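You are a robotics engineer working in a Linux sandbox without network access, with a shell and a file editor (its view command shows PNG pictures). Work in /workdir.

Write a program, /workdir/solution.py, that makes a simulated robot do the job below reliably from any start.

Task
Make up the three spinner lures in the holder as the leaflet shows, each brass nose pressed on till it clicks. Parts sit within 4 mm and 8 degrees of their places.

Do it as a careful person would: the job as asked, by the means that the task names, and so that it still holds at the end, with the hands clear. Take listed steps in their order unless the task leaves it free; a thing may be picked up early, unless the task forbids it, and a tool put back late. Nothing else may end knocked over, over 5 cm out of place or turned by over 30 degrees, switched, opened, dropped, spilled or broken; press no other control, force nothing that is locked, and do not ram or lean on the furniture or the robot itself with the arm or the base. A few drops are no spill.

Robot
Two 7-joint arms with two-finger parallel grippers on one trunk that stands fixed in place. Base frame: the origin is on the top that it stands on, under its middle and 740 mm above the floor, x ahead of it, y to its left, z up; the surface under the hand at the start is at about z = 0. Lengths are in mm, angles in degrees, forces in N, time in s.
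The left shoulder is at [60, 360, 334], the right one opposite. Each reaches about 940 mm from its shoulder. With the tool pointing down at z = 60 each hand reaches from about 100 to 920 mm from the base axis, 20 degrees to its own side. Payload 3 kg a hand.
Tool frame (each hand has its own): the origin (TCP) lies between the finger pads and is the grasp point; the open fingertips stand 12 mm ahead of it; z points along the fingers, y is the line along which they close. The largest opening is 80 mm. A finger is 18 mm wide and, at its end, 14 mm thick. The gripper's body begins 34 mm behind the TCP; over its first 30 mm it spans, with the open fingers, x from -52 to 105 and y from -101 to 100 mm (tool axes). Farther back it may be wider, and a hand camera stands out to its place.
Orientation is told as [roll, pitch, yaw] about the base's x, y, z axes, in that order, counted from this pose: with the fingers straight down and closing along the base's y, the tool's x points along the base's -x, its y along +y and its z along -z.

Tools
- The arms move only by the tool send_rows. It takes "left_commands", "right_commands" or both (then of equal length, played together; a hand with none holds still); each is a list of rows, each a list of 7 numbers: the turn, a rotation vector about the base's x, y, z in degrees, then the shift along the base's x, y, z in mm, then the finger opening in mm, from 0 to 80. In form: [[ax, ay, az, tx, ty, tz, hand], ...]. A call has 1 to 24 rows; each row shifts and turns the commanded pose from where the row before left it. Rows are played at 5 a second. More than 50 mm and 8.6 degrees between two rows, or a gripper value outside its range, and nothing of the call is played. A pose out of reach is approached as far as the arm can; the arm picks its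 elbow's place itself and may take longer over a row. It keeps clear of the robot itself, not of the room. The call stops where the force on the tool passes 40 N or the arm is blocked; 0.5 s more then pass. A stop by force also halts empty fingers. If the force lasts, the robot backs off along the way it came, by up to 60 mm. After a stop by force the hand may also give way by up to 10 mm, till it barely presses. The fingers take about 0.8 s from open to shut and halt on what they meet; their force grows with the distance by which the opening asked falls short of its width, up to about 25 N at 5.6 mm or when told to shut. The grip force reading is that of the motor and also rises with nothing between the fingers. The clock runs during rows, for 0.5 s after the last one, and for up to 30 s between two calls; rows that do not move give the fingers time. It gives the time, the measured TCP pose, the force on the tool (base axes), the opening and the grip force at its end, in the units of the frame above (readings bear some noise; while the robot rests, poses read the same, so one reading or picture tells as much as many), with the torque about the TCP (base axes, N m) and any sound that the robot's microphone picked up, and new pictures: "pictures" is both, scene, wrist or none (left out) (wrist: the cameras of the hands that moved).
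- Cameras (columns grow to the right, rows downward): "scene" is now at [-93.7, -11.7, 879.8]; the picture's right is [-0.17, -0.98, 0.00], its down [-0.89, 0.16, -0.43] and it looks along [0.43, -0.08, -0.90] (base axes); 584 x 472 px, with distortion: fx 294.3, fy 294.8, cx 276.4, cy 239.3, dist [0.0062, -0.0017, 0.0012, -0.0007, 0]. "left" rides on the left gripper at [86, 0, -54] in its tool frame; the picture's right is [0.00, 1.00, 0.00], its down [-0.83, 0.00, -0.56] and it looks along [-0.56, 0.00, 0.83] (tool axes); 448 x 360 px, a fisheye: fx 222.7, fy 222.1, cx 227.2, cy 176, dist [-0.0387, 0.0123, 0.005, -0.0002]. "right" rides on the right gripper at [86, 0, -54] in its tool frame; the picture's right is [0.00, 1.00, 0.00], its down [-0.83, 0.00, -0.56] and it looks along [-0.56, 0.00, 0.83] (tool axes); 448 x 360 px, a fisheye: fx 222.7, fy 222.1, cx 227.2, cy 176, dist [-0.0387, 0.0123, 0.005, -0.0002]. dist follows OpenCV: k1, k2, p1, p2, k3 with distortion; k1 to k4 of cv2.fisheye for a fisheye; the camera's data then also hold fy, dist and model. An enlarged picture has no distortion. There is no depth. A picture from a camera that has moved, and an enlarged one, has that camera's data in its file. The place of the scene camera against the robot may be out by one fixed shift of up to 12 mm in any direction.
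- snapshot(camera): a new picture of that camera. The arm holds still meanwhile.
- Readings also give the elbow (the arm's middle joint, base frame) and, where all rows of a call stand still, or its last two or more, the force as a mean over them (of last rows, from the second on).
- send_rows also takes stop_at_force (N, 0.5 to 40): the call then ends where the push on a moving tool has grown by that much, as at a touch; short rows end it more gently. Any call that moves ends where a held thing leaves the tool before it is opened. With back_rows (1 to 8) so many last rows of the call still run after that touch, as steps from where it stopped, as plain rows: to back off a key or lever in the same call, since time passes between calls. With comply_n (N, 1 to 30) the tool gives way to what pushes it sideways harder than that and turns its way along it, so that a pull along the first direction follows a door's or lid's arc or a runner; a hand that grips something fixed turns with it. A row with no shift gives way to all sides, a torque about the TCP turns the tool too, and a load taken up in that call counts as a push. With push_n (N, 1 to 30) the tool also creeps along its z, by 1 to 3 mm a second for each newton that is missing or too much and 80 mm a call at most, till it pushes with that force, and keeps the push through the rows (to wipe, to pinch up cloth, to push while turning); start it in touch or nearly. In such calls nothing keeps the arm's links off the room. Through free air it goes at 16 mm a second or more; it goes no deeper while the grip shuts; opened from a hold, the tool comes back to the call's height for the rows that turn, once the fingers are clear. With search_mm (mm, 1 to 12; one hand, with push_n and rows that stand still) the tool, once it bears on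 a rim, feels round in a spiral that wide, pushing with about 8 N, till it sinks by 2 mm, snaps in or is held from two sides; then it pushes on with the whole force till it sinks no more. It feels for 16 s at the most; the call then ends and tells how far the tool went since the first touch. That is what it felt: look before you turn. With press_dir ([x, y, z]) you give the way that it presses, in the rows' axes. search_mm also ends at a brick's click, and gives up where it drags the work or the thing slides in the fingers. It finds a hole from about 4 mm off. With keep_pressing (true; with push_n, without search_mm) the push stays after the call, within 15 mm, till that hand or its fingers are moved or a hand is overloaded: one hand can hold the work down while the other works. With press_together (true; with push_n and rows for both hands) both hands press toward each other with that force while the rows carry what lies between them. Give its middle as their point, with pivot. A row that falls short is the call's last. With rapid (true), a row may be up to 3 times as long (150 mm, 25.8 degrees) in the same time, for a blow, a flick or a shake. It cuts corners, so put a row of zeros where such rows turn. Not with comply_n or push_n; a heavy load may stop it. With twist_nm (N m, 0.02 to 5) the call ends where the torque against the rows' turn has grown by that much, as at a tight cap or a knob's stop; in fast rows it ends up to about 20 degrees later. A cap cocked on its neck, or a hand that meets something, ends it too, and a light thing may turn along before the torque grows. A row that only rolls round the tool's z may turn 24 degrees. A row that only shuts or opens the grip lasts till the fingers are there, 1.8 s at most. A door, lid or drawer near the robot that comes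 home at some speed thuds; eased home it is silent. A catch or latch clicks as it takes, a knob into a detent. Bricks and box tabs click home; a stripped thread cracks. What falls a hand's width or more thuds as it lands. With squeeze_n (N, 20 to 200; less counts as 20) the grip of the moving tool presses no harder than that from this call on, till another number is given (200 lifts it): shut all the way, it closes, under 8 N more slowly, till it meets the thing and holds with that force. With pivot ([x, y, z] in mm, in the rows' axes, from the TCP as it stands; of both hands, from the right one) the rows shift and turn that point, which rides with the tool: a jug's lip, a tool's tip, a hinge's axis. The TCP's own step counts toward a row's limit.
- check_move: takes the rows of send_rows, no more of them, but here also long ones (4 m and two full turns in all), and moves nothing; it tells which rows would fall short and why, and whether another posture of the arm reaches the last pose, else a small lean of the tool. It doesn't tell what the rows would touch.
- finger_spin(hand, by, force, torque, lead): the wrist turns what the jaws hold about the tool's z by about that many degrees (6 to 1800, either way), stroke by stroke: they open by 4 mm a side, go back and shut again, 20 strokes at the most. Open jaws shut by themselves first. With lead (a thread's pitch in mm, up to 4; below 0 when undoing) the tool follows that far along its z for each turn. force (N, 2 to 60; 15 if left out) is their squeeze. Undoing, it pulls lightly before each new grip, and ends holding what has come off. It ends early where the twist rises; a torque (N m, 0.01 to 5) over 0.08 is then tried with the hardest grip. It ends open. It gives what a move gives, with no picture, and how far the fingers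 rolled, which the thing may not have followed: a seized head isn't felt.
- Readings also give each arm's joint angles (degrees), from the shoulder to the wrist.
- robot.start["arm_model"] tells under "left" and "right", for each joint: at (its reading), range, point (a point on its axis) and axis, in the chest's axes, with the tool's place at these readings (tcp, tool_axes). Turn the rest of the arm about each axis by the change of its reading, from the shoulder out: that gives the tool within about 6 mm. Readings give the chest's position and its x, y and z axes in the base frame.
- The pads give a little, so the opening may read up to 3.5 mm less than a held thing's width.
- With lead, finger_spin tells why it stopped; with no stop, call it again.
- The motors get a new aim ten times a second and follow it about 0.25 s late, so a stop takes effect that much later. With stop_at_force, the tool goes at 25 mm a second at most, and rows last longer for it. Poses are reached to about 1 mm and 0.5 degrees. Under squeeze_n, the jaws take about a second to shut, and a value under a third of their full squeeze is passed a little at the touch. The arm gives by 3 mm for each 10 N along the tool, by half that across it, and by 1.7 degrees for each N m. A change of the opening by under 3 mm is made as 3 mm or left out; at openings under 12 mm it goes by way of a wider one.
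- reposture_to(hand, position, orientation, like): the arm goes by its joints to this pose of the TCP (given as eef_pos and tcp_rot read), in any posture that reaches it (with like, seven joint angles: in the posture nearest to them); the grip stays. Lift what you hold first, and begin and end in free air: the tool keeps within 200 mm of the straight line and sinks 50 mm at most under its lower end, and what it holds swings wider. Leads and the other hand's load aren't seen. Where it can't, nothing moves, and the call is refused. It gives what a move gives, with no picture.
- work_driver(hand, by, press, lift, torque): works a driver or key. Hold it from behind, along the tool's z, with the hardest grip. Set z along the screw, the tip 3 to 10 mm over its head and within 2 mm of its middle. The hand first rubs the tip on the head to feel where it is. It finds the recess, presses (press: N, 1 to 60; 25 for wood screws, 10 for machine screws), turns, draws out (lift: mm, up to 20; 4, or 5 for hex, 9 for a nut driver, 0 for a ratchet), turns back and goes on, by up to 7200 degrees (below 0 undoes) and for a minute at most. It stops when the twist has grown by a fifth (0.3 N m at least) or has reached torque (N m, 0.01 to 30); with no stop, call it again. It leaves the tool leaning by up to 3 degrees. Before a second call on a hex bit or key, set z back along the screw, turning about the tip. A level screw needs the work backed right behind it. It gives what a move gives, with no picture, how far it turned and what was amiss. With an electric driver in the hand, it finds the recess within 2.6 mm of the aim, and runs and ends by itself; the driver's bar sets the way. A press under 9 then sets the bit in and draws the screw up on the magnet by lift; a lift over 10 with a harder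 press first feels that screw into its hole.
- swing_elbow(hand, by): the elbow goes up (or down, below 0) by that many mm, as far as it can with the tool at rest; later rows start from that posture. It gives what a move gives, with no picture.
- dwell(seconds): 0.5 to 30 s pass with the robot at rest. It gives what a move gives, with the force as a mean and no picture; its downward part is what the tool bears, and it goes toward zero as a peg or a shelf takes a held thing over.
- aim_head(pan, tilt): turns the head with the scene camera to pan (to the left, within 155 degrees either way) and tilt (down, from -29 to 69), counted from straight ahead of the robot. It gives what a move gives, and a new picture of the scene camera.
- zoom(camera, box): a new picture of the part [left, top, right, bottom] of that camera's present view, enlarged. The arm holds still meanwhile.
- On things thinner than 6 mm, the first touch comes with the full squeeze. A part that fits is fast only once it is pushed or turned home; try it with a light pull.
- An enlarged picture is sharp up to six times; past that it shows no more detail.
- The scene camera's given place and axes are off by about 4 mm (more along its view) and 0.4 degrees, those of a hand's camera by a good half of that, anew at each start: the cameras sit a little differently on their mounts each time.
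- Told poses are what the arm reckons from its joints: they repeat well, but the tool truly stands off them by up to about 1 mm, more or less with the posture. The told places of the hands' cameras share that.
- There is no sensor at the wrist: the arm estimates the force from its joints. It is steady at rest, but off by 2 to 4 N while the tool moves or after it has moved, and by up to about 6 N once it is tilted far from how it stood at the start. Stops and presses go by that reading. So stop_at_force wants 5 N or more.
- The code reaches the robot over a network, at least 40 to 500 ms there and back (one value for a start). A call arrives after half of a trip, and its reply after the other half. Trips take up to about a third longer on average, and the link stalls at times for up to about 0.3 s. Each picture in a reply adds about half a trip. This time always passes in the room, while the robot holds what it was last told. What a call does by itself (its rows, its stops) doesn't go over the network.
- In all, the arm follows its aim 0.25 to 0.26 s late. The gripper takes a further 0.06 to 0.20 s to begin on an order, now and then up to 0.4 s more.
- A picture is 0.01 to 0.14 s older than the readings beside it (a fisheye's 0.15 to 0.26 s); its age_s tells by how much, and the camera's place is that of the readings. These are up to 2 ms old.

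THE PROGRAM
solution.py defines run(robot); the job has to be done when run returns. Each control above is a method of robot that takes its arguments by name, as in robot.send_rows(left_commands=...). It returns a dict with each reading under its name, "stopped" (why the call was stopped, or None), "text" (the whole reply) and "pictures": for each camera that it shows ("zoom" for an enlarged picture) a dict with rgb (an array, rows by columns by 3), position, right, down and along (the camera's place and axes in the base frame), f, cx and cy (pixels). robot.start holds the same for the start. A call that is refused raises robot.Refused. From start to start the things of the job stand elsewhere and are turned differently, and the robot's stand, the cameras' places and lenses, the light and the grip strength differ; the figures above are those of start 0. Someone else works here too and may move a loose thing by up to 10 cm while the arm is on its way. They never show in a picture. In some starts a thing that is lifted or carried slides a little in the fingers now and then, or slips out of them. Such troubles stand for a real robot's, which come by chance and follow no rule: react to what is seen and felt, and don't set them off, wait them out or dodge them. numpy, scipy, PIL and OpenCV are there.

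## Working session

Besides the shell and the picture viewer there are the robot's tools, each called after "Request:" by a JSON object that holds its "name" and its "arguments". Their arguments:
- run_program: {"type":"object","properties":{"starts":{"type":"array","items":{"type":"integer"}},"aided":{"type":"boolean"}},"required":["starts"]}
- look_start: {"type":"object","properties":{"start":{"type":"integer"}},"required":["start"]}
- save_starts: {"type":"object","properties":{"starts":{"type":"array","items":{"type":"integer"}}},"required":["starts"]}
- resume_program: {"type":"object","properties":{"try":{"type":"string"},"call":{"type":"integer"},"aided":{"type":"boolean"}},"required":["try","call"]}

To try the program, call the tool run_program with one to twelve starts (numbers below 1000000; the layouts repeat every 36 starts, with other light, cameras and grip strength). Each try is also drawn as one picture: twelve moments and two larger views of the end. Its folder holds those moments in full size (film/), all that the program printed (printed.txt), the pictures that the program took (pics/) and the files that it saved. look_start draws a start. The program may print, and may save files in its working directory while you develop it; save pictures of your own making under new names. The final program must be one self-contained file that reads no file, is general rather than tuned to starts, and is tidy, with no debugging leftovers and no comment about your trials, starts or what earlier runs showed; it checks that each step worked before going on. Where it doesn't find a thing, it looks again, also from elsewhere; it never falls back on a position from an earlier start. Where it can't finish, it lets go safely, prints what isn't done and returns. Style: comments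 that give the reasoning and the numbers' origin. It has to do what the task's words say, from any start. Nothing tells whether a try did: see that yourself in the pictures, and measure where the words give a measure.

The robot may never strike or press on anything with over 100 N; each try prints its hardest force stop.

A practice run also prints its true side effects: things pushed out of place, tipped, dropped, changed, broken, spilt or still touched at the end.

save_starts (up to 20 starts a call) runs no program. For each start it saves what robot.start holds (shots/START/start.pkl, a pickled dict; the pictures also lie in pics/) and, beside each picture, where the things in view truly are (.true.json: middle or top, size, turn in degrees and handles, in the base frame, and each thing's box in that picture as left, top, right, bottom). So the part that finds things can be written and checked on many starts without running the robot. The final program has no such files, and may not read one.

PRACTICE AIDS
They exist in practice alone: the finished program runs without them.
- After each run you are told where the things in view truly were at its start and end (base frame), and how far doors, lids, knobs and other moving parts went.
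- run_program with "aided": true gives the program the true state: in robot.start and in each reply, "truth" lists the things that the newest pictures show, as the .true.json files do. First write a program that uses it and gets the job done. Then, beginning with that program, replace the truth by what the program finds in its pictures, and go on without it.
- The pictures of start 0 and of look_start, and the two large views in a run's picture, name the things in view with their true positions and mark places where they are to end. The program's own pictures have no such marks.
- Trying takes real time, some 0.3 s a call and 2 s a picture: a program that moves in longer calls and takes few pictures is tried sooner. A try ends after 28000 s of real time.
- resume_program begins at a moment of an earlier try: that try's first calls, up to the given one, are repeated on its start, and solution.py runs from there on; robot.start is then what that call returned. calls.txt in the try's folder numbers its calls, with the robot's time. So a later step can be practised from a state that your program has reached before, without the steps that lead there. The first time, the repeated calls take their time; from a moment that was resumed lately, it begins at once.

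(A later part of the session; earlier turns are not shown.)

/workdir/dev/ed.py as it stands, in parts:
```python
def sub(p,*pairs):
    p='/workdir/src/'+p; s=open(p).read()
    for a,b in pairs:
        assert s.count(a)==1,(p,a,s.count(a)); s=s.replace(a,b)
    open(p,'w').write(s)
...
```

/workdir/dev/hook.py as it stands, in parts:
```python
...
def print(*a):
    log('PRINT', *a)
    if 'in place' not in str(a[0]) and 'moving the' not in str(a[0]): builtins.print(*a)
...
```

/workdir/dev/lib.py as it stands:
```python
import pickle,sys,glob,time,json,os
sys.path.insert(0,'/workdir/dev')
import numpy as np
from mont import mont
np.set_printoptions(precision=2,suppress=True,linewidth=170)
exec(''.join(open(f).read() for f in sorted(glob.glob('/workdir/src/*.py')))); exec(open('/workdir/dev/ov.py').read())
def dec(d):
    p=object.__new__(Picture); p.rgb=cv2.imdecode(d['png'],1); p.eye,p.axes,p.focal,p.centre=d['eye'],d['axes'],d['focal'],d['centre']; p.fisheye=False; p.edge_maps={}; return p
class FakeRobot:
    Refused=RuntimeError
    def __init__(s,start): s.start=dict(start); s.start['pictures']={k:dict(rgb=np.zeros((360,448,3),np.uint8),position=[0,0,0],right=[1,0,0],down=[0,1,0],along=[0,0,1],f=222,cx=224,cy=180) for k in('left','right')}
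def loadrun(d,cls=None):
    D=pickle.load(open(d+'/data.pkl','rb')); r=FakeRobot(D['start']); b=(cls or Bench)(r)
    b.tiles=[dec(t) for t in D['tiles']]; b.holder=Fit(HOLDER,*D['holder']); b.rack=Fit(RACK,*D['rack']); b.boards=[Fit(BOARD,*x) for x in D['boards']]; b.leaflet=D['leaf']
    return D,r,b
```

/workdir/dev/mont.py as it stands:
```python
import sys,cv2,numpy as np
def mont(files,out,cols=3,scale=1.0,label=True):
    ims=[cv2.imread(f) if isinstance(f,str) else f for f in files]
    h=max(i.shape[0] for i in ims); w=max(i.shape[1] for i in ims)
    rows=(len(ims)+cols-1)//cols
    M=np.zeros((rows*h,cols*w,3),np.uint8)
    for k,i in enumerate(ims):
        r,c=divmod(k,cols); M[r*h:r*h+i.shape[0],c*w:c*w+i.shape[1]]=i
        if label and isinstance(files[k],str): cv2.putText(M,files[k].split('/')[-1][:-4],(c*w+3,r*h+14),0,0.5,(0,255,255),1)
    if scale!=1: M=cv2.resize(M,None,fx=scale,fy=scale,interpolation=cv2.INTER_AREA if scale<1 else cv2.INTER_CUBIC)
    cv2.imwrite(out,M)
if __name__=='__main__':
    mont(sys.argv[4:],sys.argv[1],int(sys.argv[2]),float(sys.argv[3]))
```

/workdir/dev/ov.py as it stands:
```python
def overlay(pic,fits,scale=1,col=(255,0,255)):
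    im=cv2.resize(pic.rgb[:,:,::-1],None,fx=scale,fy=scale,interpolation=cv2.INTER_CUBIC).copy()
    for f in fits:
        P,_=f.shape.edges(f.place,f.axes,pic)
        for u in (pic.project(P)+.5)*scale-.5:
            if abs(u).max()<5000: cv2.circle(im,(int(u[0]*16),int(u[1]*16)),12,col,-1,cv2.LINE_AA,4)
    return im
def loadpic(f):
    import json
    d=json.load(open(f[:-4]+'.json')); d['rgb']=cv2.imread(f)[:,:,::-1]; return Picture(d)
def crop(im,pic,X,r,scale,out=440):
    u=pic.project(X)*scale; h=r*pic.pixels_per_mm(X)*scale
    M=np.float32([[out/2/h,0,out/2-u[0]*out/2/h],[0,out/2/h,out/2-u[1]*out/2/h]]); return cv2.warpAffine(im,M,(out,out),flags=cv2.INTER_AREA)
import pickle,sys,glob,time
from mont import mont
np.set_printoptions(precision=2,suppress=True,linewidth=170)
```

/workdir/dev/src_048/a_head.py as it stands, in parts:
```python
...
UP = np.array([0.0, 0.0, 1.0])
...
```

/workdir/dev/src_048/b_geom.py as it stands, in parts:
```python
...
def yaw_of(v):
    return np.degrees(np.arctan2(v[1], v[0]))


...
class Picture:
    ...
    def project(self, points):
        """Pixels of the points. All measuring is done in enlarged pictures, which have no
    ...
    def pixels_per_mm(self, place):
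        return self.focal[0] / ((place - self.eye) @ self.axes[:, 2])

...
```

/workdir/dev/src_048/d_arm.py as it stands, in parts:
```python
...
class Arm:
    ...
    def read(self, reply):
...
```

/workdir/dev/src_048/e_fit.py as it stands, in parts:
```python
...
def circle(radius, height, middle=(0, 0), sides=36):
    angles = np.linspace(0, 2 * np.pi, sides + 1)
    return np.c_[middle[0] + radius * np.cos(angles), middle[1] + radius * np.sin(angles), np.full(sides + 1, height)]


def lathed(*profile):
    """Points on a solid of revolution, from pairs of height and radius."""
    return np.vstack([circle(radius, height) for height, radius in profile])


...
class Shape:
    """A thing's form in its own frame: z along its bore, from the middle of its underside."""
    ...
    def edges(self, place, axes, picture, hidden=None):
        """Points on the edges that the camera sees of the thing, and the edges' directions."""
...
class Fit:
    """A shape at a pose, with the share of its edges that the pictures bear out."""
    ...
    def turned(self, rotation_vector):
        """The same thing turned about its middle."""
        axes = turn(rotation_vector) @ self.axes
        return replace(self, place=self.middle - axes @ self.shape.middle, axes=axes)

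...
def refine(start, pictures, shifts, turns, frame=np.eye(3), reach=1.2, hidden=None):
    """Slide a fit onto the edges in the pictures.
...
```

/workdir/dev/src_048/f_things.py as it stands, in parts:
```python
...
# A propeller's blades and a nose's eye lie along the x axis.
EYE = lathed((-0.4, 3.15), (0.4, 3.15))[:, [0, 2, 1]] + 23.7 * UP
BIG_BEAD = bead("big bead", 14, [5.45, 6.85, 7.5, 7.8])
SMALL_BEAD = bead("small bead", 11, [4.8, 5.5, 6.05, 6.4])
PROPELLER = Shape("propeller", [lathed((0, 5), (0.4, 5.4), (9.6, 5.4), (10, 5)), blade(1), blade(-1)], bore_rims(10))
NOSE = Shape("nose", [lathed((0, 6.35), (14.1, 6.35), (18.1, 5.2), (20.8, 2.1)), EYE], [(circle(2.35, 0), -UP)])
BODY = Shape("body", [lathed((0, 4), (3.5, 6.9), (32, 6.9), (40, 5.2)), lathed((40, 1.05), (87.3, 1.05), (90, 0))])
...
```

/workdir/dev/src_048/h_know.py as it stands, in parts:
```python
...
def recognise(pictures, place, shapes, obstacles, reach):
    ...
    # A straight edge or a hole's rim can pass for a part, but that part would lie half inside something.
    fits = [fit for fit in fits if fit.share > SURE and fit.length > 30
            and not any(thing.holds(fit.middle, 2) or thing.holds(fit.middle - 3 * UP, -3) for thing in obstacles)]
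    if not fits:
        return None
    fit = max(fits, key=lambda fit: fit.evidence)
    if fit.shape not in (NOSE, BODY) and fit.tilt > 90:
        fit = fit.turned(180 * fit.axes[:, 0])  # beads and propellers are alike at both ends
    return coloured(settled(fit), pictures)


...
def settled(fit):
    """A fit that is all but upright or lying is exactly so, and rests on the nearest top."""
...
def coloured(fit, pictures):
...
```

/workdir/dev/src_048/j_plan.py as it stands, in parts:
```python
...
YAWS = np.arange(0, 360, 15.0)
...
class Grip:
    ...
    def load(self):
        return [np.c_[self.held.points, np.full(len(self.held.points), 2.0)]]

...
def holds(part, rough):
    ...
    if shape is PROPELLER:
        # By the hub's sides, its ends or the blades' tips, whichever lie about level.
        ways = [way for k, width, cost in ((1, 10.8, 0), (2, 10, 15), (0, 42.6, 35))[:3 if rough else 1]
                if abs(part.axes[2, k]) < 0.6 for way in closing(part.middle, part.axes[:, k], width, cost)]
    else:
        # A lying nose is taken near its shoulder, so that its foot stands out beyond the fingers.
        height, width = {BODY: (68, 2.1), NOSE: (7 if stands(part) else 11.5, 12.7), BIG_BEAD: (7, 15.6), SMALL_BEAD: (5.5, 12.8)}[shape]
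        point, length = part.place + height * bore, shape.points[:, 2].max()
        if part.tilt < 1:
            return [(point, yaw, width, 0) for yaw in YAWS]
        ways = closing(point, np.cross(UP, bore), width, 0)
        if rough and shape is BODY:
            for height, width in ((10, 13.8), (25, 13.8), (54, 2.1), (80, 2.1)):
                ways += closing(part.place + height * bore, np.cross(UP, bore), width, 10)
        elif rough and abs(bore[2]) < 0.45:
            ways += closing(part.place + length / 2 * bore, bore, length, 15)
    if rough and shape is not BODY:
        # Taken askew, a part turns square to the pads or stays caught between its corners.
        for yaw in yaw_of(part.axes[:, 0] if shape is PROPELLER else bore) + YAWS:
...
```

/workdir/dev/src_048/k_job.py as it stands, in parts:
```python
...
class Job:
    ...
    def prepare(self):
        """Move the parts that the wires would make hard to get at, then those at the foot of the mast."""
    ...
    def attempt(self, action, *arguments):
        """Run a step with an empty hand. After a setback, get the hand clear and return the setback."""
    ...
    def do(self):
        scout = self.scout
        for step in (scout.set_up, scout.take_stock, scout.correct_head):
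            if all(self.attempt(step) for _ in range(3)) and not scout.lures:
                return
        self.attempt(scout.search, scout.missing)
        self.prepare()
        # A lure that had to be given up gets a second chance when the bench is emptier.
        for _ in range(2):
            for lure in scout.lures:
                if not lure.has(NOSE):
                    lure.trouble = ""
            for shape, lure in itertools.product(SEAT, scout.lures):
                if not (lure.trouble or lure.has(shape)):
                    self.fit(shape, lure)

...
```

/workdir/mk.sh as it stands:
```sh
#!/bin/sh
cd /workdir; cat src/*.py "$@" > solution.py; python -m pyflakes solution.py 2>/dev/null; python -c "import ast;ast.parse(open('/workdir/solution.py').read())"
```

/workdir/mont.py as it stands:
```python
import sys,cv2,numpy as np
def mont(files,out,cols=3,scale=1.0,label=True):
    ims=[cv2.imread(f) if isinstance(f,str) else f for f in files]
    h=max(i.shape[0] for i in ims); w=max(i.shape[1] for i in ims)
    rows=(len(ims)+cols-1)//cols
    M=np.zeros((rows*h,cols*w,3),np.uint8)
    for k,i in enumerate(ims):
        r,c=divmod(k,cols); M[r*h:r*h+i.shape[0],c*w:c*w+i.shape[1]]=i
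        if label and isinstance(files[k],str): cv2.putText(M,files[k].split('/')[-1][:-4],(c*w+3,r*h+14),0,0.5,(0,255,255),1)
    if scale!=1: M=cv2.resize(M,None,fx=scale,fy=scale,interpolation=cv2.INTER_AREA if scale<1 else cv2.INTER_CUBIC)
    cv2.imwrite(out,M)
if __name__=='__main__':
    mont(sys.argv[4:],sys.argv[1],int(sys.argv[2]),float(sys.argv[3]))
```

View /workdir/v/m.png

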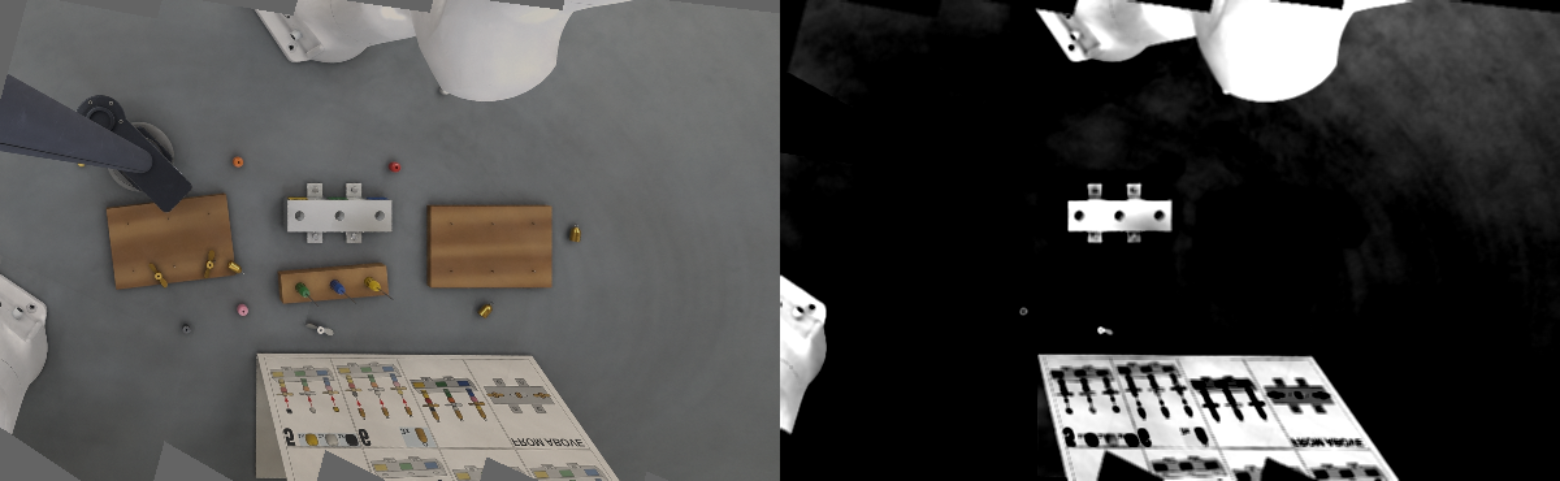

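```bash
cd /workdir; cat > dev/t_yaw.py <<'E'
exec(open('/workdir/dev/lib.py').read())
rows=[]
for f in sorted(glob.glob('runs/04[4-8]*/save.pkl')):
    S=pickle.load(open(f,'rb')); last=None
    for e in S:
        if e['fit'] and e['fit'][0]=='nose':
            T=[t for t in e['truth'] or [] if 'nose' in t['name']]
            if not T: continue
            c=e['fit'][1]+e['fit'][2][:,2]*13.5; t=min(T,key=lambda t:np.linalg.norm(t['centre']-c))
            if np.linalg.norm(t['centre']-c)>4 or t['tilt']>10: continue
            if not rows: print(t)
            ty=[v for k,v in t.items() if 'yaw' in k or 'turn' in k][0]; fy=yaw_of(e['fit'][2][:,0])
            err=(fy-ty+45)%90-45
            if e['kind']=='inspect': last=(err,ty); rows.append(None)
            if e['kind']=='hand' and last:
                hy=yaw_of(e['tool'][1][:,1])-90
                print(f[5:17],'seen err %5.1f | in hand err %5.1f  true rel %5.1f  mod45 %5.1f gap %.1f'%(last[0],err,(ty-hy)%180,(ty-hy+22.5)%45-22.5,e['gap'])); last=None
E
python dev/t_yaw.py | sort -k13 -n | cut -c1-300
```

```text
044_start342 seen err   5.3 | in hand err   6.9  true rel  75.5  mod45 -14.5 gap 12.2
044_start342 seen err  -3.3 | in hand err  -3.1  true rel 139.9  mod45   4.9 gap 12.5
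044_start342 seen err  -4.2 | in hand err  -3.1  true rel 134.1  mod45  -0.9 gap 12.9
044_start343 seen err   4.6 | in hand err   3.5  true rel   8.8  mod45   8.8 gap 12.8
044_start343 seen err  -2.6 | in hand err  -1.0  true rel  20.4  mod45  20.4 gap 12.1
044_start343 seen err  -3.0 | in hand err  -5.9  true rel 143.5  mod45   8.5 gap 12.8
044_start361 seen err   2.0 | in hand err   1.1  true rel  54.1  mod45   9.1 gap 12.8
044_start361 seen err  -2.9 | in hand err  -2.6  true rel  21.0  mod45  21.0 gap 12.2
044_start361 seen err  -8.6 | in hand err  -8.1  true rel 115.7  mod45 -19.3 gap 12.2
044_start362 seen err   2.8 | in hand err   2.0  true rel 157.0  mod45  22.0 gap 12.1
044_start362 seen err   3.6 | in hand err   2.4  true rel 156.9  mod45  21.9 gap 12.1
044_start362 seen err  -3.6 | in hand err  -3.0  true rel 157.4  mod45  22.4 gap 12.0
044_start363 seen err   1.8 | in hand err   2.8  true rel 127.7  mod45  -7.3 gap 12.6
044_start363 seen err   2.0 | in hand err   2.8  true rel  40.0  mod45  -5.0 gap 12.6
044_start363 seen err  -3.0 | in hand err  -2.3  true rel 124.3  mod45 -10.7 gap 12.6
044_start369 seen err   2.3 | in hand err   2.9  true rel 125.2  mod45  -9.8 gap 12.5
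044_start369 seen err  -4.1 | in hand err  -3.6  true rel 158.2  mod45 -21.8 gap 12.0
044_start369 seen err  -4.3 | in hand err  -3.8  true rel 124.5  mod45 -10.5 gap 12.5
044_start409 seen err  -2.6 | in hand err  -1.3  true rel  31.6  mod45 -13.4 gap 12.4
046_start360 seen err  -0.2 | in hand err  -0.8  true rel  49.6  mod45   4.6 gap 12.8
046_start360 seen err  -3.1 | in hand err  -3.5  true rel 146.4  mod45  11.4 gap 12.5
046_start360 seen err  -3.3 | in hand err  -3.1  true rel  67.5  mod45  22.5 gap 12.1
046_start364 seen err   5.1 | in hand err   4.5  true rel  51.7  mod45   6.7 gap 12.8
046_start364 seen err   6.2 | in hand err   4.9  true rel  28.4  mod45 -16.6 gap 12.4
046_start364 seen err  -3.2 | in hand err  -2.5  true rel 119.2  mod45 -15.8 gap 12.4
046_start365 seen err   3.9 | in hand err   3.5  true rel  68.5  mod45 -21.5 gap 11.9
046_start365 seen err  -1.7 | in hand err  -2.7  true rel 145.1  mod45  10.1 gap 12.5
046_start366 seen err   5.5 | in hand err   5.5  true rel  47.8  mod45   2.8 gap 12.5
046_start366 seen err  -1.2 | in hand err  -1.0  true rel 177.6  mod45  -2.4 gap 12.8
046_start366 seen err  -2.4 | in hand err  -2.7  true rel 149.7  mod45  14.7 gap 12.2
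046_start409 seen err   2.0 | in hand err   1.7  true rel  76.3  mod45 -13.7 gap 12.1
046_start409 seen err  -4.5 | in hand err  -5.0  true rel 167.3  mod45 -12.7 gap 12.4
046_start409 seen err  -4.6 | in hand err  -4.0  true rel 160.0  mod45 -20.0 gap 12.1
047_start365 seen err   1.5 | in hand err   4.1  true rel  22.2  mod45  22.2 gap 11.9
047_start365 seen err  -0.7 | in hand err  -0.7  true rel   8.0  mod45   8.0 gap 12.5
047_start365 seen err  -5.8 | in hand err  -7.6  true rel 155.4  mod45  20.4 gap 11.9
047_start367 seen err   0.0 | in hand err   0.8  true rel  69.0  mod45 -21.0 gap 11.8
047_start367 seen err  -5.9 | in hand err  -6.5  true rel  87.5  mod45  -2.5 gap 12.6
047_start367 seen err  -6.4 | in hand err  -6.3  true rel  96.1  mod45   6.1 gap 12.6
047_start368 seen err   2.9 | in hand err  -7.1  true rel 109.2  mod45  19.2 gap 12.1
047_start368 seen err   3.2 | in hand err   2.7  true rel  98.3  mod45   8.3 gap 12.9
047_start370 seen err  -0.2 | in hand err   0.1  true rel  75.6  mod45 -14.4 gap 12.5
047_start370 seen err  -1.2 | in hand err  -1.1  true rel 120.7  mod45 -14.3 gap 12.5
047_start370 seen err  -5.3 | in hand err  -5.9  true rel 129.5  mod45  -5.5 gap 12.8
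047_start371 seen err   4.9 | in hand err   4.8  true rel  85.0  mod45  -5.0 gap 12.6
047_start371 seen err  -0.5 | in hand err  -2.3  true rel  20.5  mod45  20.5 gap 12.2
047_start371 seen err  -4.3 | in hand err  -4.2  true rel  24.2  mod45 -20.8 gap 12.2
048_start368 seen err   3.6 | in hand err   4.8  true rel 115.6  mod45 -19.4 gap 12.1
048_start368 seen err   4.8 | in hand err   4.6  true rel 126.7  mod45  -8.3 gap 12.9
048_start368 seen err  -2.4 | in hand err   2.4  true rel 120.0  mod45 -15.0 gap 12.5
048_start374 seen err   0.6 | in hand err   0.7  true rel 103.8  mod45  13.8 gap 12.5
048_start374 seen err   4.5 | in hand err   4.5  true rel  31.9  mod45 -13.1 gap 12.5
048_start374 seen err  -1.6 | in hand err  -1.6  true rel 136.9  mod45   1.9 gap 12.6
048_start375 seen err   0.7 | in hand err  -0.4  true rel   8.5  mod45   8.5 gap 12.7
048_start375 seen err   2.4 | in hand err   1.1  true rel 155.8  mod45  20.8 gap 12.2
048_start375 seen err  -1.4 | in hand err   0.3  true rel 170.8  mod45  -9.2 gap 12.7
048_start376 seen err   2.7 | in hand err   2.3  true rel 158.0  mod45 -22.0 gap 12.2
048_start376 seen err  -1.2 | in hand err  -0.8  true rel  12.0  mod45  12.0 gap 12.5
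048_start376 seen err  -2.3 | in hand err  -2.3  true rel 157.9  mod45 -22.1 gap 12.1
{'name': 'brass nose', 'centre': [221.0, 34.0, 26.0], 'size': [14.0, 14.0, 27.0], 'yaw': 140.0, 'tilt': 0, 'foot_top_z': [12.0, 39.0]}
```

```bash
cd /workdir; cat > dev/t_yaw2.py <<'E'
exec(open('/workdir/dev/lib.py').read())
cases=[]
for f in sorted(glob.glob('runs/04[4-8]*/save.pkl')):
    for e in pickle.load(open(f,'rb')):
        if e['fit'] and e['fit'][0]=='nose':
            T=[t for t in e['truth'] or [] if 'nose' in t['name']]
            if not T: continue
            c=e['fit'][1]+e['fit'][2][:,2]*13.5; t=min(T,key=lambda t:np.linalg.norm(t['centre']-c))
            if np.linalg.norm(t['centre']-c)>4 or t['tilt']>10: continue
            cases.append((e['kind'],e['pics'],e['fit'],t['yaw'],e.get('tool'),e.get('gap')))
pickle.dump(cases,open('dev/noses.pkl','wb')); print(len(cases))
ims=[]
for kind,pics,fit,ty,_,_ in cases[3:60:3]:
    p=dec(pics[0]); f=Fit(NOSE,fit[1],fit[2]); err=(yaw_of(f.axes[:,0])-ty+45)%90-45
    u,v=p.project(f.place+21*UP); r=8*p.pixels_per_mm(f.place); s=300/(2*r); M=np.float32([[s,0,150-s*u],[0,s,150-s*v]])
    im=cv2.warpAffine(p.rgb,M,(300,300),flags=cv2.INTER_CUBIC); g=f.turned(-err*UP)
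    for x,y in (p.project(NOSE.edges(g.place,g.axes,p)[0])*s+M[:,2]): cv2.circle(im,(int(x),int(y)),1,(255,0,255),-1)
    cv2.putText(im,'%s %.0f'%(kind,err),(4,18),0,.6,(0,255,255),2); ims.append(im)
mont(ims[:15],'/workdir/v/m.png',5,1)
E
rm -f v/m.png; python dev/t_yaw2.py; ls start0/pics; grep -n -i -E "goal|place|end" start0/pics/*.json | head
```

```text
181
000_left.json
000_left.png
000_right.json
000_right.png
000_scene.json
000_scene.png
```

View /workdir/v/m.png

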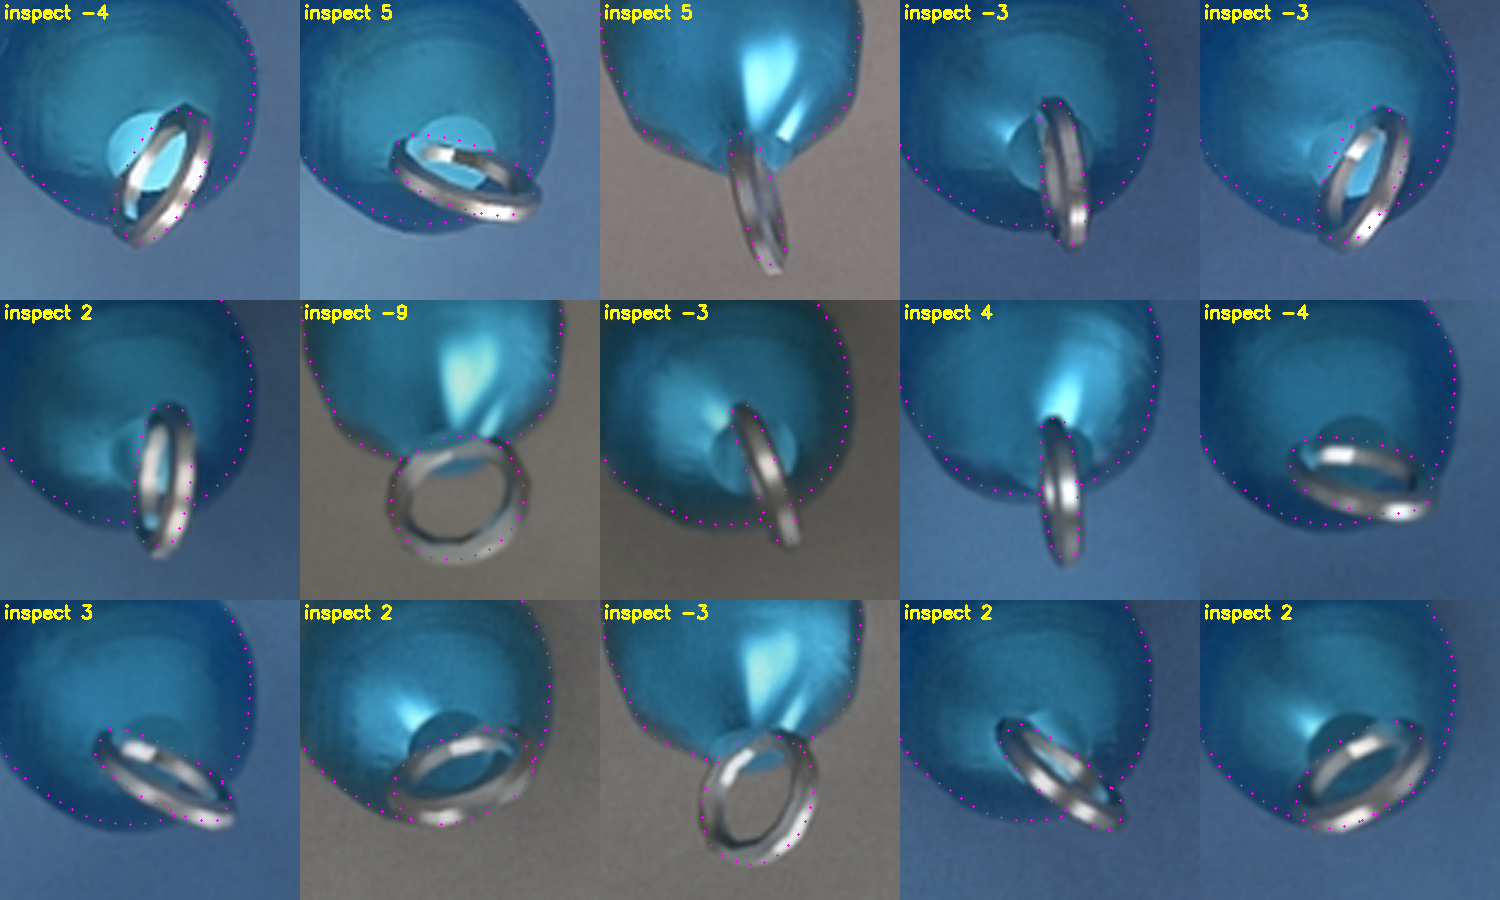

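```bash
cd /workdir; cat > dev/t_yaw3.py <<'E'
exec(open('/workdir/dev/lib.py').read())
cases=pickle.load(open('dev/noses.pkl','rb'))
cases=[(k,[dec(p) for p in ps],Fit(NOSE,f[1],f[2]),ty,tool,gap) for k,ps,f,ty,tool,gap in cases]
def eye(profile,sp=.2): return Shape('eye',[lathed(*profile)[:,[0,2,1]]+23.7*UP],spacing=sp)
def ev(name,fn):
    out={}
    for k,ps,f,ty,tool,gap in cases:
        g=fn(f,ps); out.setdefault(k,[]).append(((yaw_of(g.axes[:,0])-ty+45)%90-45,g.share))
    print(name,' | '.join('%s n%d rms %.1f p90 %.1f max %.1f sh %.2f/%.2f'%(k,len(v),np.sqrt(np.mean(np.array(v)[:,0]**2)),np.percentile(np.abs(v)[:,0],90),np.abs(v)[:,0].max(),np.min(np.array(v)[:,1]),np.mean(np.array(v)[:,1])) for k,v in out.items()),flush=True)
ev('now',lambda f,ps:f)
for nm,prof in (('flat',((-.4,3.15),(.4,3.15))),('round',((-.45,2.75),(-.32,3.07),(0,3.2),(.32,3.07),(.45,2.75))),('round2',((-.5,2.7),(-.35,3.05),(0,3.2),(.35,3.05),(.5,2.7))),('hex',((-.45,2.95),(0,3.2),(.45,2.95)))):
    E=eye(prof)
    for reach in (.4,):
        ev('%s %.1f'%(nm,reach),lambda f,ps:refine(replace(f,shape=E),ps,(.5,.5,.5),(1,1,20),reach=reach))
E
python dev/t_yaw3.py
```

```text
now inspect n62 rms 3.5 p90 5.3 max 8.6 sh 0.00/0.00 | hand n60 rms 3.8 p90 6.3 max 8.1 sh 0.00/0.00 | upright n59 rms 3.8 p90 6.1 max 8.5 sh 0.00/0.00
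flat 0.4 inspect n62 rms 2.6 p90 4.6 max 5.9 sh 0.33/0.56 | hand n60 rms 5.9 p90 7.5 max 20.3 sh 0.43/0.64 | upright n59 rms 4.4 p90 6.0 max 17.1 sh 0.34/0.52
round 0.4 inspect n62 rms 3.9 p90 6.3 max 10.3 sh 0.32/0.56 | hand n60 rms 7.1 p90 11.3 max 20.0 sh 0.38/0.65 | upright n59 rms 6.3 p90 10.1 max 20.4 sh 0.34/0.54
round2 0.4 inspect n62 rms 3.7 p90 5.8 max 10.2 sh 0.32/0.56 | hand n60 rms 7.0 p90 11.3 max 20.0 sh 0.46/0.65 | upright n59 rms 5.9 p90 8.8 max 20.1 sh 0.32/0.54
hex 0.4 inspect n62 rms 3.9 p90 5.4 max 10.8 sh 0.33/0.56 | hand n60 rms 6.5 p90 11.2 max 19.2 sh 0.45/0.65 | upright n59 rms 5.8 p90 9.5 max 19.0 sh 0.32/0.53
```

```bash
cd /workdir; cat > dev/t_yaw4.py <<'E'
exec(open('/workdir/dev/t_yaw3.py').read().split("ev('now'")[0])
cases=[c for c in cases if c[0]!='hand']
k=int(sys.argv[1])
grid=[(R,t,b) for R in (3.15,3.3,3.45) for t in (.45,.6,.7) for b in (0,.3)]
for R,t,b in grid[k::2]:
    E=eye(((-t,R-b),(0,R),(t,R-b)))
    ev('R %.2f t %.2f b %.2f'%(R,t,b),lambda f,ps:refine(replace(f,shape=E),ps,(.5,.5,.5),(1,1,20),reach=.4))
E
(python dev/t_yaw4.py 0 > v/a.txt & python dev/t_yaw4.py 1 > v/b.txt; wait); sort v/a.txt v/b.txt
```

```text
R 3.15 t 0.45 b 0.00 inspect n62 rms 2.4 p90 4.2 max 5.3 sh 0.34/0.55 | upright n59 rms 3.6 p90 5.1 max 11.2 sh 0.34/0.51
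R 3.15 t 0.45 b 0.30 inspect n62 rms 4.8 p90 6.7 max 14.0 sh 0.30/0.55 | upright n59 rms 6.7 p90 12.4 max 18.3 sh 0.28/0.52
R 3.15 t 0.60 b 0.00 inspect n62 rms 3.7 p90 5.3 max 14.3 sh 0.32/0.49 | upright n59 rms 4.4 p90 5.9 max 16.1 sh 0.31/0.47
R 3.15 t 0.60 b 0.30 inspect n62 rms 3.9 p90 5.5 max 11.3 sh 0.36/0.54 | upright n59 rms 5.7 p90 10.3 max 18.8 sh 0.30/0.51
R 3.15 t 0.70 b 0.00 inspect n62 rms 5.0 p90 7.8 max 16.4 sh 0.27/0.43 | upright n59 rms 4.9 p90 5.8 max 17.1 sh 0.28/0.43
R 3.15 t 0.70 b 0.30 inspect n62 rms 4.1 p90 7.0 max 8.9 sh 0.33/0.50 | upright n59 rms 5.7 p90 10.0 max 20.0 sh 0.29/0.48
R 3.30 t 0.45 b 0.00 inspect n62 rms 2.7 p90 3.6 max 11.2 sh 0.33/0.53 | upright n59 rms 3.6 p90 3.1 max 15.5 sh 0.34/0.51
R 3.30 t 0.45 b 0.30 inspect n62 rms 3.3 p90 4.7 max 8.9 sh 0.35/0.57 | upright n59 rms 4.9 p90 8.6 max 12.7 sh 0.33/0.53
R 3.30 t 0.60 b 0.00 inspect n62 rms 4.2 p90 6.7 max 13.7 sh 0.29/0.46 | upright n59 rms 4.3 p90 4.1 max 18.1 sh 0.30/0.46
R 3.30 t 0.60 b 0.30 inspect n62 rms 3.0 p90 4.9 max 7.7 sh 0.37/0.53 | upright n59 rms 4.4 p90 9.1 max 13.2 sh 0.32/0.50
R 3.30 t 0.70 b 0.00 inspect n62 rms 5.8 p90 8.5 max 15.8 sh 0.24/0.41 | upright n59 rms 5.8 p90 6.7 max 19.3 sh 0.26/0.43
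R 3.30 t 0.70 b 0.30 inspect n62 rms 3.8 p90 6.4 max 8.5 sh 0.33/0.48 | upright n59 rms 4.8 p90 7.3 max 16.7 sh 0.30/0.46
R 3.45 t 0.45 b 0.00 inspect n62 rms 3.1 p90 4.8 max 10.2 sh 0.33/0.50 | upright n59 rms 4.2 p90 3.5 max 17.5 sh 0.30/0.48
R 3.45 t 0.45 b 0.30 inspect n62 rms 2.4 p90 4.2 max 5.3 sh 0.37/0.56 | upright n59 rms 4.0 p90 6.6 max 13.6 sh 0.33/0.53
R 3.45 t 0.60 b 0.00 inspect n62 rms 5.2 p90 7.3 max 16.6 sh 0.27/0.43 | upright n59 rms 5.4 p90 5.7 max 19.3 sh 0.27/0.43
R 3.45 t 0.60 b 0.30 inspect n62 rms 3.0 p90 4.9 max 7.5 sh 0.35/0.51 | upright n59 rms 4.0 p90 5.7 max 16.3 sh 0.30/0.49
R 3.45 t 0.70 b 0.00 inspect n62 rms 6.6 p90 9.0 max 18.9 sh 0.22/0.39 | upright n59 rms 7.2 p90 8.9 max 20.7 sh 0.24/0.41
R 3.45 t 0.70 b 0.30 inspect n62 rms 4.3 p90 6.8 max 11.8 sh 0.31/0.45 | upright n59 rms 4.7 p90 6.4 max 16.7 sh 0.29/0.46
```

```bash
cd /workdir; cat > dev/t_yaw5.py <<'E'
exec(open('/workdir/dev/t_yaw3.py').read().split("ev('now'")[0])
cases=[c for c in cases if c[0]!='hand']
for R,t in ((3.15,.4),(3.2,.45),(3.25,.42),(3.3,.38)):
    E=eye(((-t,R),(t,R)))
    for prior in (20,6,4):
        ev('R %.2f t %.2f prior %d'%(R,t,prior),lambda f,ps:refine(replace(f,shape=E),ps,(.5,.5,.5),(0,0,prior),reach=.4))
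E
python dev/t_yaw5.py
```

```text
R 3.15 t 0.40 prior 20 inspect n62 rms 2.6 p90 4.5 max 5.9 sh 0.33/0.56 | upright n59 rms 4.3 p90 5.9 max 17.0 sh 0.34/0.51
R 3.15 t 0.40 prior 6 inspect n62 rms 2.7 p90 4.2 max 7.1 sh 0.33/0.56 | upright n59 rms 3.4 p90 5.1 max 10.0 sh 0.34/0.51
R 3.15 t 0.40 prior 4 inspect n62 rms 2.9 p90 4.4 max 7.7 sh 0.32/0.56 | upright n59 rms 3.4 p90 4.9 max 9.3 sh 0.33/0.51
R 3.20 t 0.45 prior 20 inspect n62 rms 2.4 p90 3.8 max 6.1 sh 0.34/0.54 | upright n59 rms 3.5 p90 4.5 max 12.1 sh 0.35/0.51
R 3.20 t 0.45 prior 6 inspect n62 rms 2.3 p90 3.4 max 6.2 sh 0.33/0.54 | upright n59 rms 3.0 p90 4.9 max 9.3 sh 0.34/0.50
R 3.20 t 0.45 prior 4 inspect n62 rms 2.6 p90 3.8 max 7.2 sh 0.32/0.54 | upright n59 rms 3.1 p90 5.0 max 8.4 sh 0.33/0.50
R 3.25 t 0.42 prior 20 inspect n62 rms 2.3 p90 3.7 max 6.3 sh 0.34/0.55 | upright n59 rms 3.5 p90 4.0 max 12.1 sh 0.35/0.51
R 3.25 t 0.42 prior 6 inspect n62 rms 2.3 p90 3.5 max 6.0 sh 0.33/0.55 | upright n59 rms 2.9 p90 4.7 max 8.9 sh 0.34/0.51
R 3.25 t 0.42 prior 4 inspect n62 rms 2.5 p90 3.7 max 7.1 sh 0.32/0.54 | upright n59 rms 3.0 p90 5.0 max 8.0 sh 0.34/0.50
R 3.30 t 0.38 prior 20 inspect n62 rms 2.3 p90 3.6 max 8.1 sh 0.33/0.55 | upright n59 rms 3.5 p90 4.2 max 11.9 sh 0.35/0.52
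R 3.30 t 0.38 prior 6 inspect n62 rms 2.2 p90 3.3 max 5.7 sh 0.31/0.55 | upright n59 rms 3.0 p90 4.5 max 9.1 sh 0.35/0.51
R 3.30 t 0.38 prior 4 inspect n62 rms 2.5 p90 3.8 max 6.9 sh 0.31/0.55 | upright n59 rms 3.1 p90 4.9 max 8.2 sh 0.34/0.51
```

```bash
cd /workdir; python - <<'E'
exec(open('/workdir/dev/ed.py').read())
sub('f_things.py',("""EYE = lathed((-0.4, 3.15), (0.4, 3.15))[:, [0, 2, 1]] + 23.7 * UP
""","""EYE = Shape("eye", [lathed((-0.42, 3.25), (0.42, 3.25))[:, [0, 2, 1]] + 23.7 * UP], spacing=0.2)
"""),("(20.8, 2.1)), EYE],","(20.8, 2.1)), *EYE.solids],"))
sub('h_know.py',("""    return coloured(settled(fit), pictures)
""","""    if fit.shape is NOSE and fit.tilt < 8:
        # Fitted on its own, the eye tells which way it faces to some 2 degrees.
        eye = refine(replace(fit, shape=EYE), pictures, (0.5, 0.5, 0.5), (0, 0, 6), reach=0.4)
        fit = replace(fit, axes=eye.axes, place=fit.middle - eye.axes @ NOSE.middle)
    return coloured(settled(fit), pictures)
"""))
sub('j_plan.py',("""        if part.tilt < 1:
            return [(point, yaw, width, 0) for yaw in YAWS]
""","""        if part.tilt < 1 and shape is NOSE:
            # It has eight flats, the first at 22.5 degrees from its eye. Taken by two of them, it squares itself.
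            return [(point, yaw_of(part.axes[:, 0]) + 22.5 + yaw, width, 20 * bool(yaw % 45)) for yaw in YAWS]
        if part.tilt < 1:
            return [(point, yaw, width, 0) for yaw in YAWS]
"""))
sub('k_job.py',("        self.prepare()\n","        self.attempt(self.prepare)\n"))
E
grep -n "EYE" src/*.py; grep -n "likeness" src/*.py; ./mk.sh dev/hook.py; cp -r src dev/src_049
```

```text
src/f_things.py:22:EYE = Shape("eye", [lathed((-0.42, 3.25), (0.42, 3.25))[:, [0, 2, 1]] + 23.7 * UP], spacing=0.2)
src/f_things.py:26:NOSE = Shape("nose", [lathed((0, 6.35), (14.1, 6.35), (18.1, 5.2), (20.8, 2.1)), *EYE.solids], [(circle(2.35, 0), -UP)])
src/h_know.py:61:        eye = refine(replace(fit, shape=EYE), pictures, (0.5, 0.5, 0.5), (0, 0, 6), reach=0.4)
src/j_plan.py:43:    def likeness(self):
src/j_plan.py:160:    return list({grip.likeness: grip for grip in list(grips)[::-1]}.values())
src/k_job.py:98:            costs[grip.likeness] = min(costs.get(grip.likeness, np.inf), pose.price)
src/k_job.py:99:        return [replace(grip, cost=grip.cost + costs[grip.likeness]) for grip in options if grip.likeness in costs]
```

Request:
{"name": "run_program", "arguments": {"starts": [372,377], "aided": true}}

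```text
start 372: the program ran to its end; ended at 1354 s after 858 calls; force stops 0; side effects: none; picture: runs/049_start372/film.png
truly, at the start (base frame, mm): yellow lure body middle [396.0, 98.0, 49.0], turned -142.0 degrees; big red bead middle [418.0, 203.0, 7.0], turned 7.0 degrees; gold propeller middle [371.0, 328.0, 5.0], turned -38.0 degrees; small black bead middle [495.0, 100.0, 6.0], turned 3.0 degrees; green lure body middle [479.0, 161.0, 49.0], turned -142.0 degrees; big orange bead middle [509.0, 460.0, 7.0], turned 138.0 degrees; silver propeller middle [293.0, 136.0, 5.0], turned 21.0 degrees; small white bead middle [240.0, 17.0, 18.0], turned 14.0 degrees; blue lure body middle [438.0, 130.0, 49.0], turned -142.0 degrees; big pink bead middle [318.0, -51.0, 7.0], turned -172.0 degrees; gold propeller middle [666.0, 443.0, 5.0], turned 13.0 degrees; small yellow bead middle [556.0, 231.0, 6.0], turned -76.0 degrees; brass nose middle [154.0, -61.0, 19.0], turned 0.0 degrees; brass nose middle [479.0, 255.0, 7.0], turned 25.0 degrees; brass nose middle [218.0, 157.0, 7.0], turned -60.0 degrees; leaflet middle [590.0, -15.0, 133.0], turned -139.0 degrees
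truly, at the end (base frame, mm): yellow lure body middle [389.0, 261.0, 51.0], turned 116.0 degrees; big red bead middle [389.0, 261.0, 53.0], turned 82.0 degrees; gold propeller middle [304.0, 178.0, 65.0], turned -135.0 degrees; small black bead middle [388.0, 261.0, 76.0], turned -61.0 degrees; green lure body middle [346.0, 219.0, 51.0], turned -125.0 degrees; big orange bead middle [346.0, 219.0, 53.0], turned 74.0 degrees; silver propeller middle [347.0, 219.0, 65.0], turned 45.0 degrees; blue lure body middle [304.0, 177.0, 51.0], turned -125.0 degrees; big pink bead middle [304.0, 176.0, 53.0], turned -141.0 degrees; gold propeller middle [389.0, 262.0, 65.0], turned 45.0 degrees; small yellow bead middle [304.0, 178.0, 76.0], turned -68.0 degrees; brass nose middle [346.0, 219.0, 96.0], turned 47.0 degrees; brass nose middle [304.0, 177.0, 96.0], turned 45.0 degrees
The yellow lure is done.
The green lure is done.
The blue lure is done.

start 377: the program ran to its end; ended at 1492 s after 904 calls; force stops 0; side effects: none; picture: runs/049_start377/film.png
truly, at the start (base frame, mm): yellow lure body middle [451.0, -168.0, 49.0], turned -34.0 degrees; big red bead middle [288.0, -273.0, 7.0], turned -9.0 degrees; gold propeller middle [180.0, 58.0, 17.0], turned 61.0 degrees; small black bead middle [259.0, -164.0, 6.0], turned 57.0 degrees; green lure body middle [365.0, -109.0, 49.0], turned -34.0 degrees; big orange bead middle [326.0, -151.0, 7.0], turned 67.0 degrees; silver propeller middle [329.0, -312.0, 5.0], turned 98.0 degrees; small white bead middle [457.0, -335.0, 18.0], turned -16.0 degrees; blue lure body middle [408.0, -138.0, 49.0], turned -34.0 degrees; big pink bead middle [613.0, -305.0, 7.0], turned 31.0 degrees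; gold propeller middle [116.0, -39.0, 5.0], turned -100.0 degrees; small yellow bead middle [258.0, -299.0, 6.0], turned -103.0 degrees; brass nose middle [474.0, -251.0, 7.0], turned -90.0 degrees; brass nose middle [219.0, -148.0, 7.0], turned -124.0 degrees; brass nose middle [446.0, -393.0, 7.0], turned -15.0 degrees; leaflet middle [600.0, -53.0, 133.0], turned -43.0 degrees
truly, at the end (base frame, mm): yellow lure body middle [304.0, -177.0, 51.0], turned 86.0 degrees; big red bead middle [303.0, -178.0, 53.0], turned 159.0 degrees; gold propeller middle [387.0, -261.0, 65.0], turned -45.0 degrees; small black bead middle [304.0, -178.0, 76.0], turned 160.0 degrees; green lure body middle [346.0, -219.0, 51.0], turned 87.0 degrees; big orange bead middle [347.0, -218.0, 53.0], turned -126.0 degrees; silver propeller middle [347.0, -218.0, 65.0], turned 136.0 degrees; small white bead middle [347.0, -219.0, 76.0], turned 28.0 degrees; blue lure body middle [388.0, -262.0, 51.0], turned 86.0 degrees; big pink bead middle [388.0, -261.0, 53.0], turned -5.0 degrees; small yellow bead middle [388.0, -262.0, 76.0], turned -57.0 degrees; brass nose middle [304.0, -177.0, 96.0], turned -44.0 degrees; brass nose middle [346.0, -219.0, 96.0], turned -46.0 degrees; brass nose middle [388.0, -262.0, 96.0], turned -45.0 degrees
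The yellow lure is done.
The green lure is done.
The blue lure is done.
```

```bash
cd /workdir; ./mk.sh; wc -l solution.py; grep -n -i -E "truth|pickle|open\(|debug|trial|start [0-9]" solution.py; cp solution.py dev/final_050.py
```

```text
2430 solution.py
```

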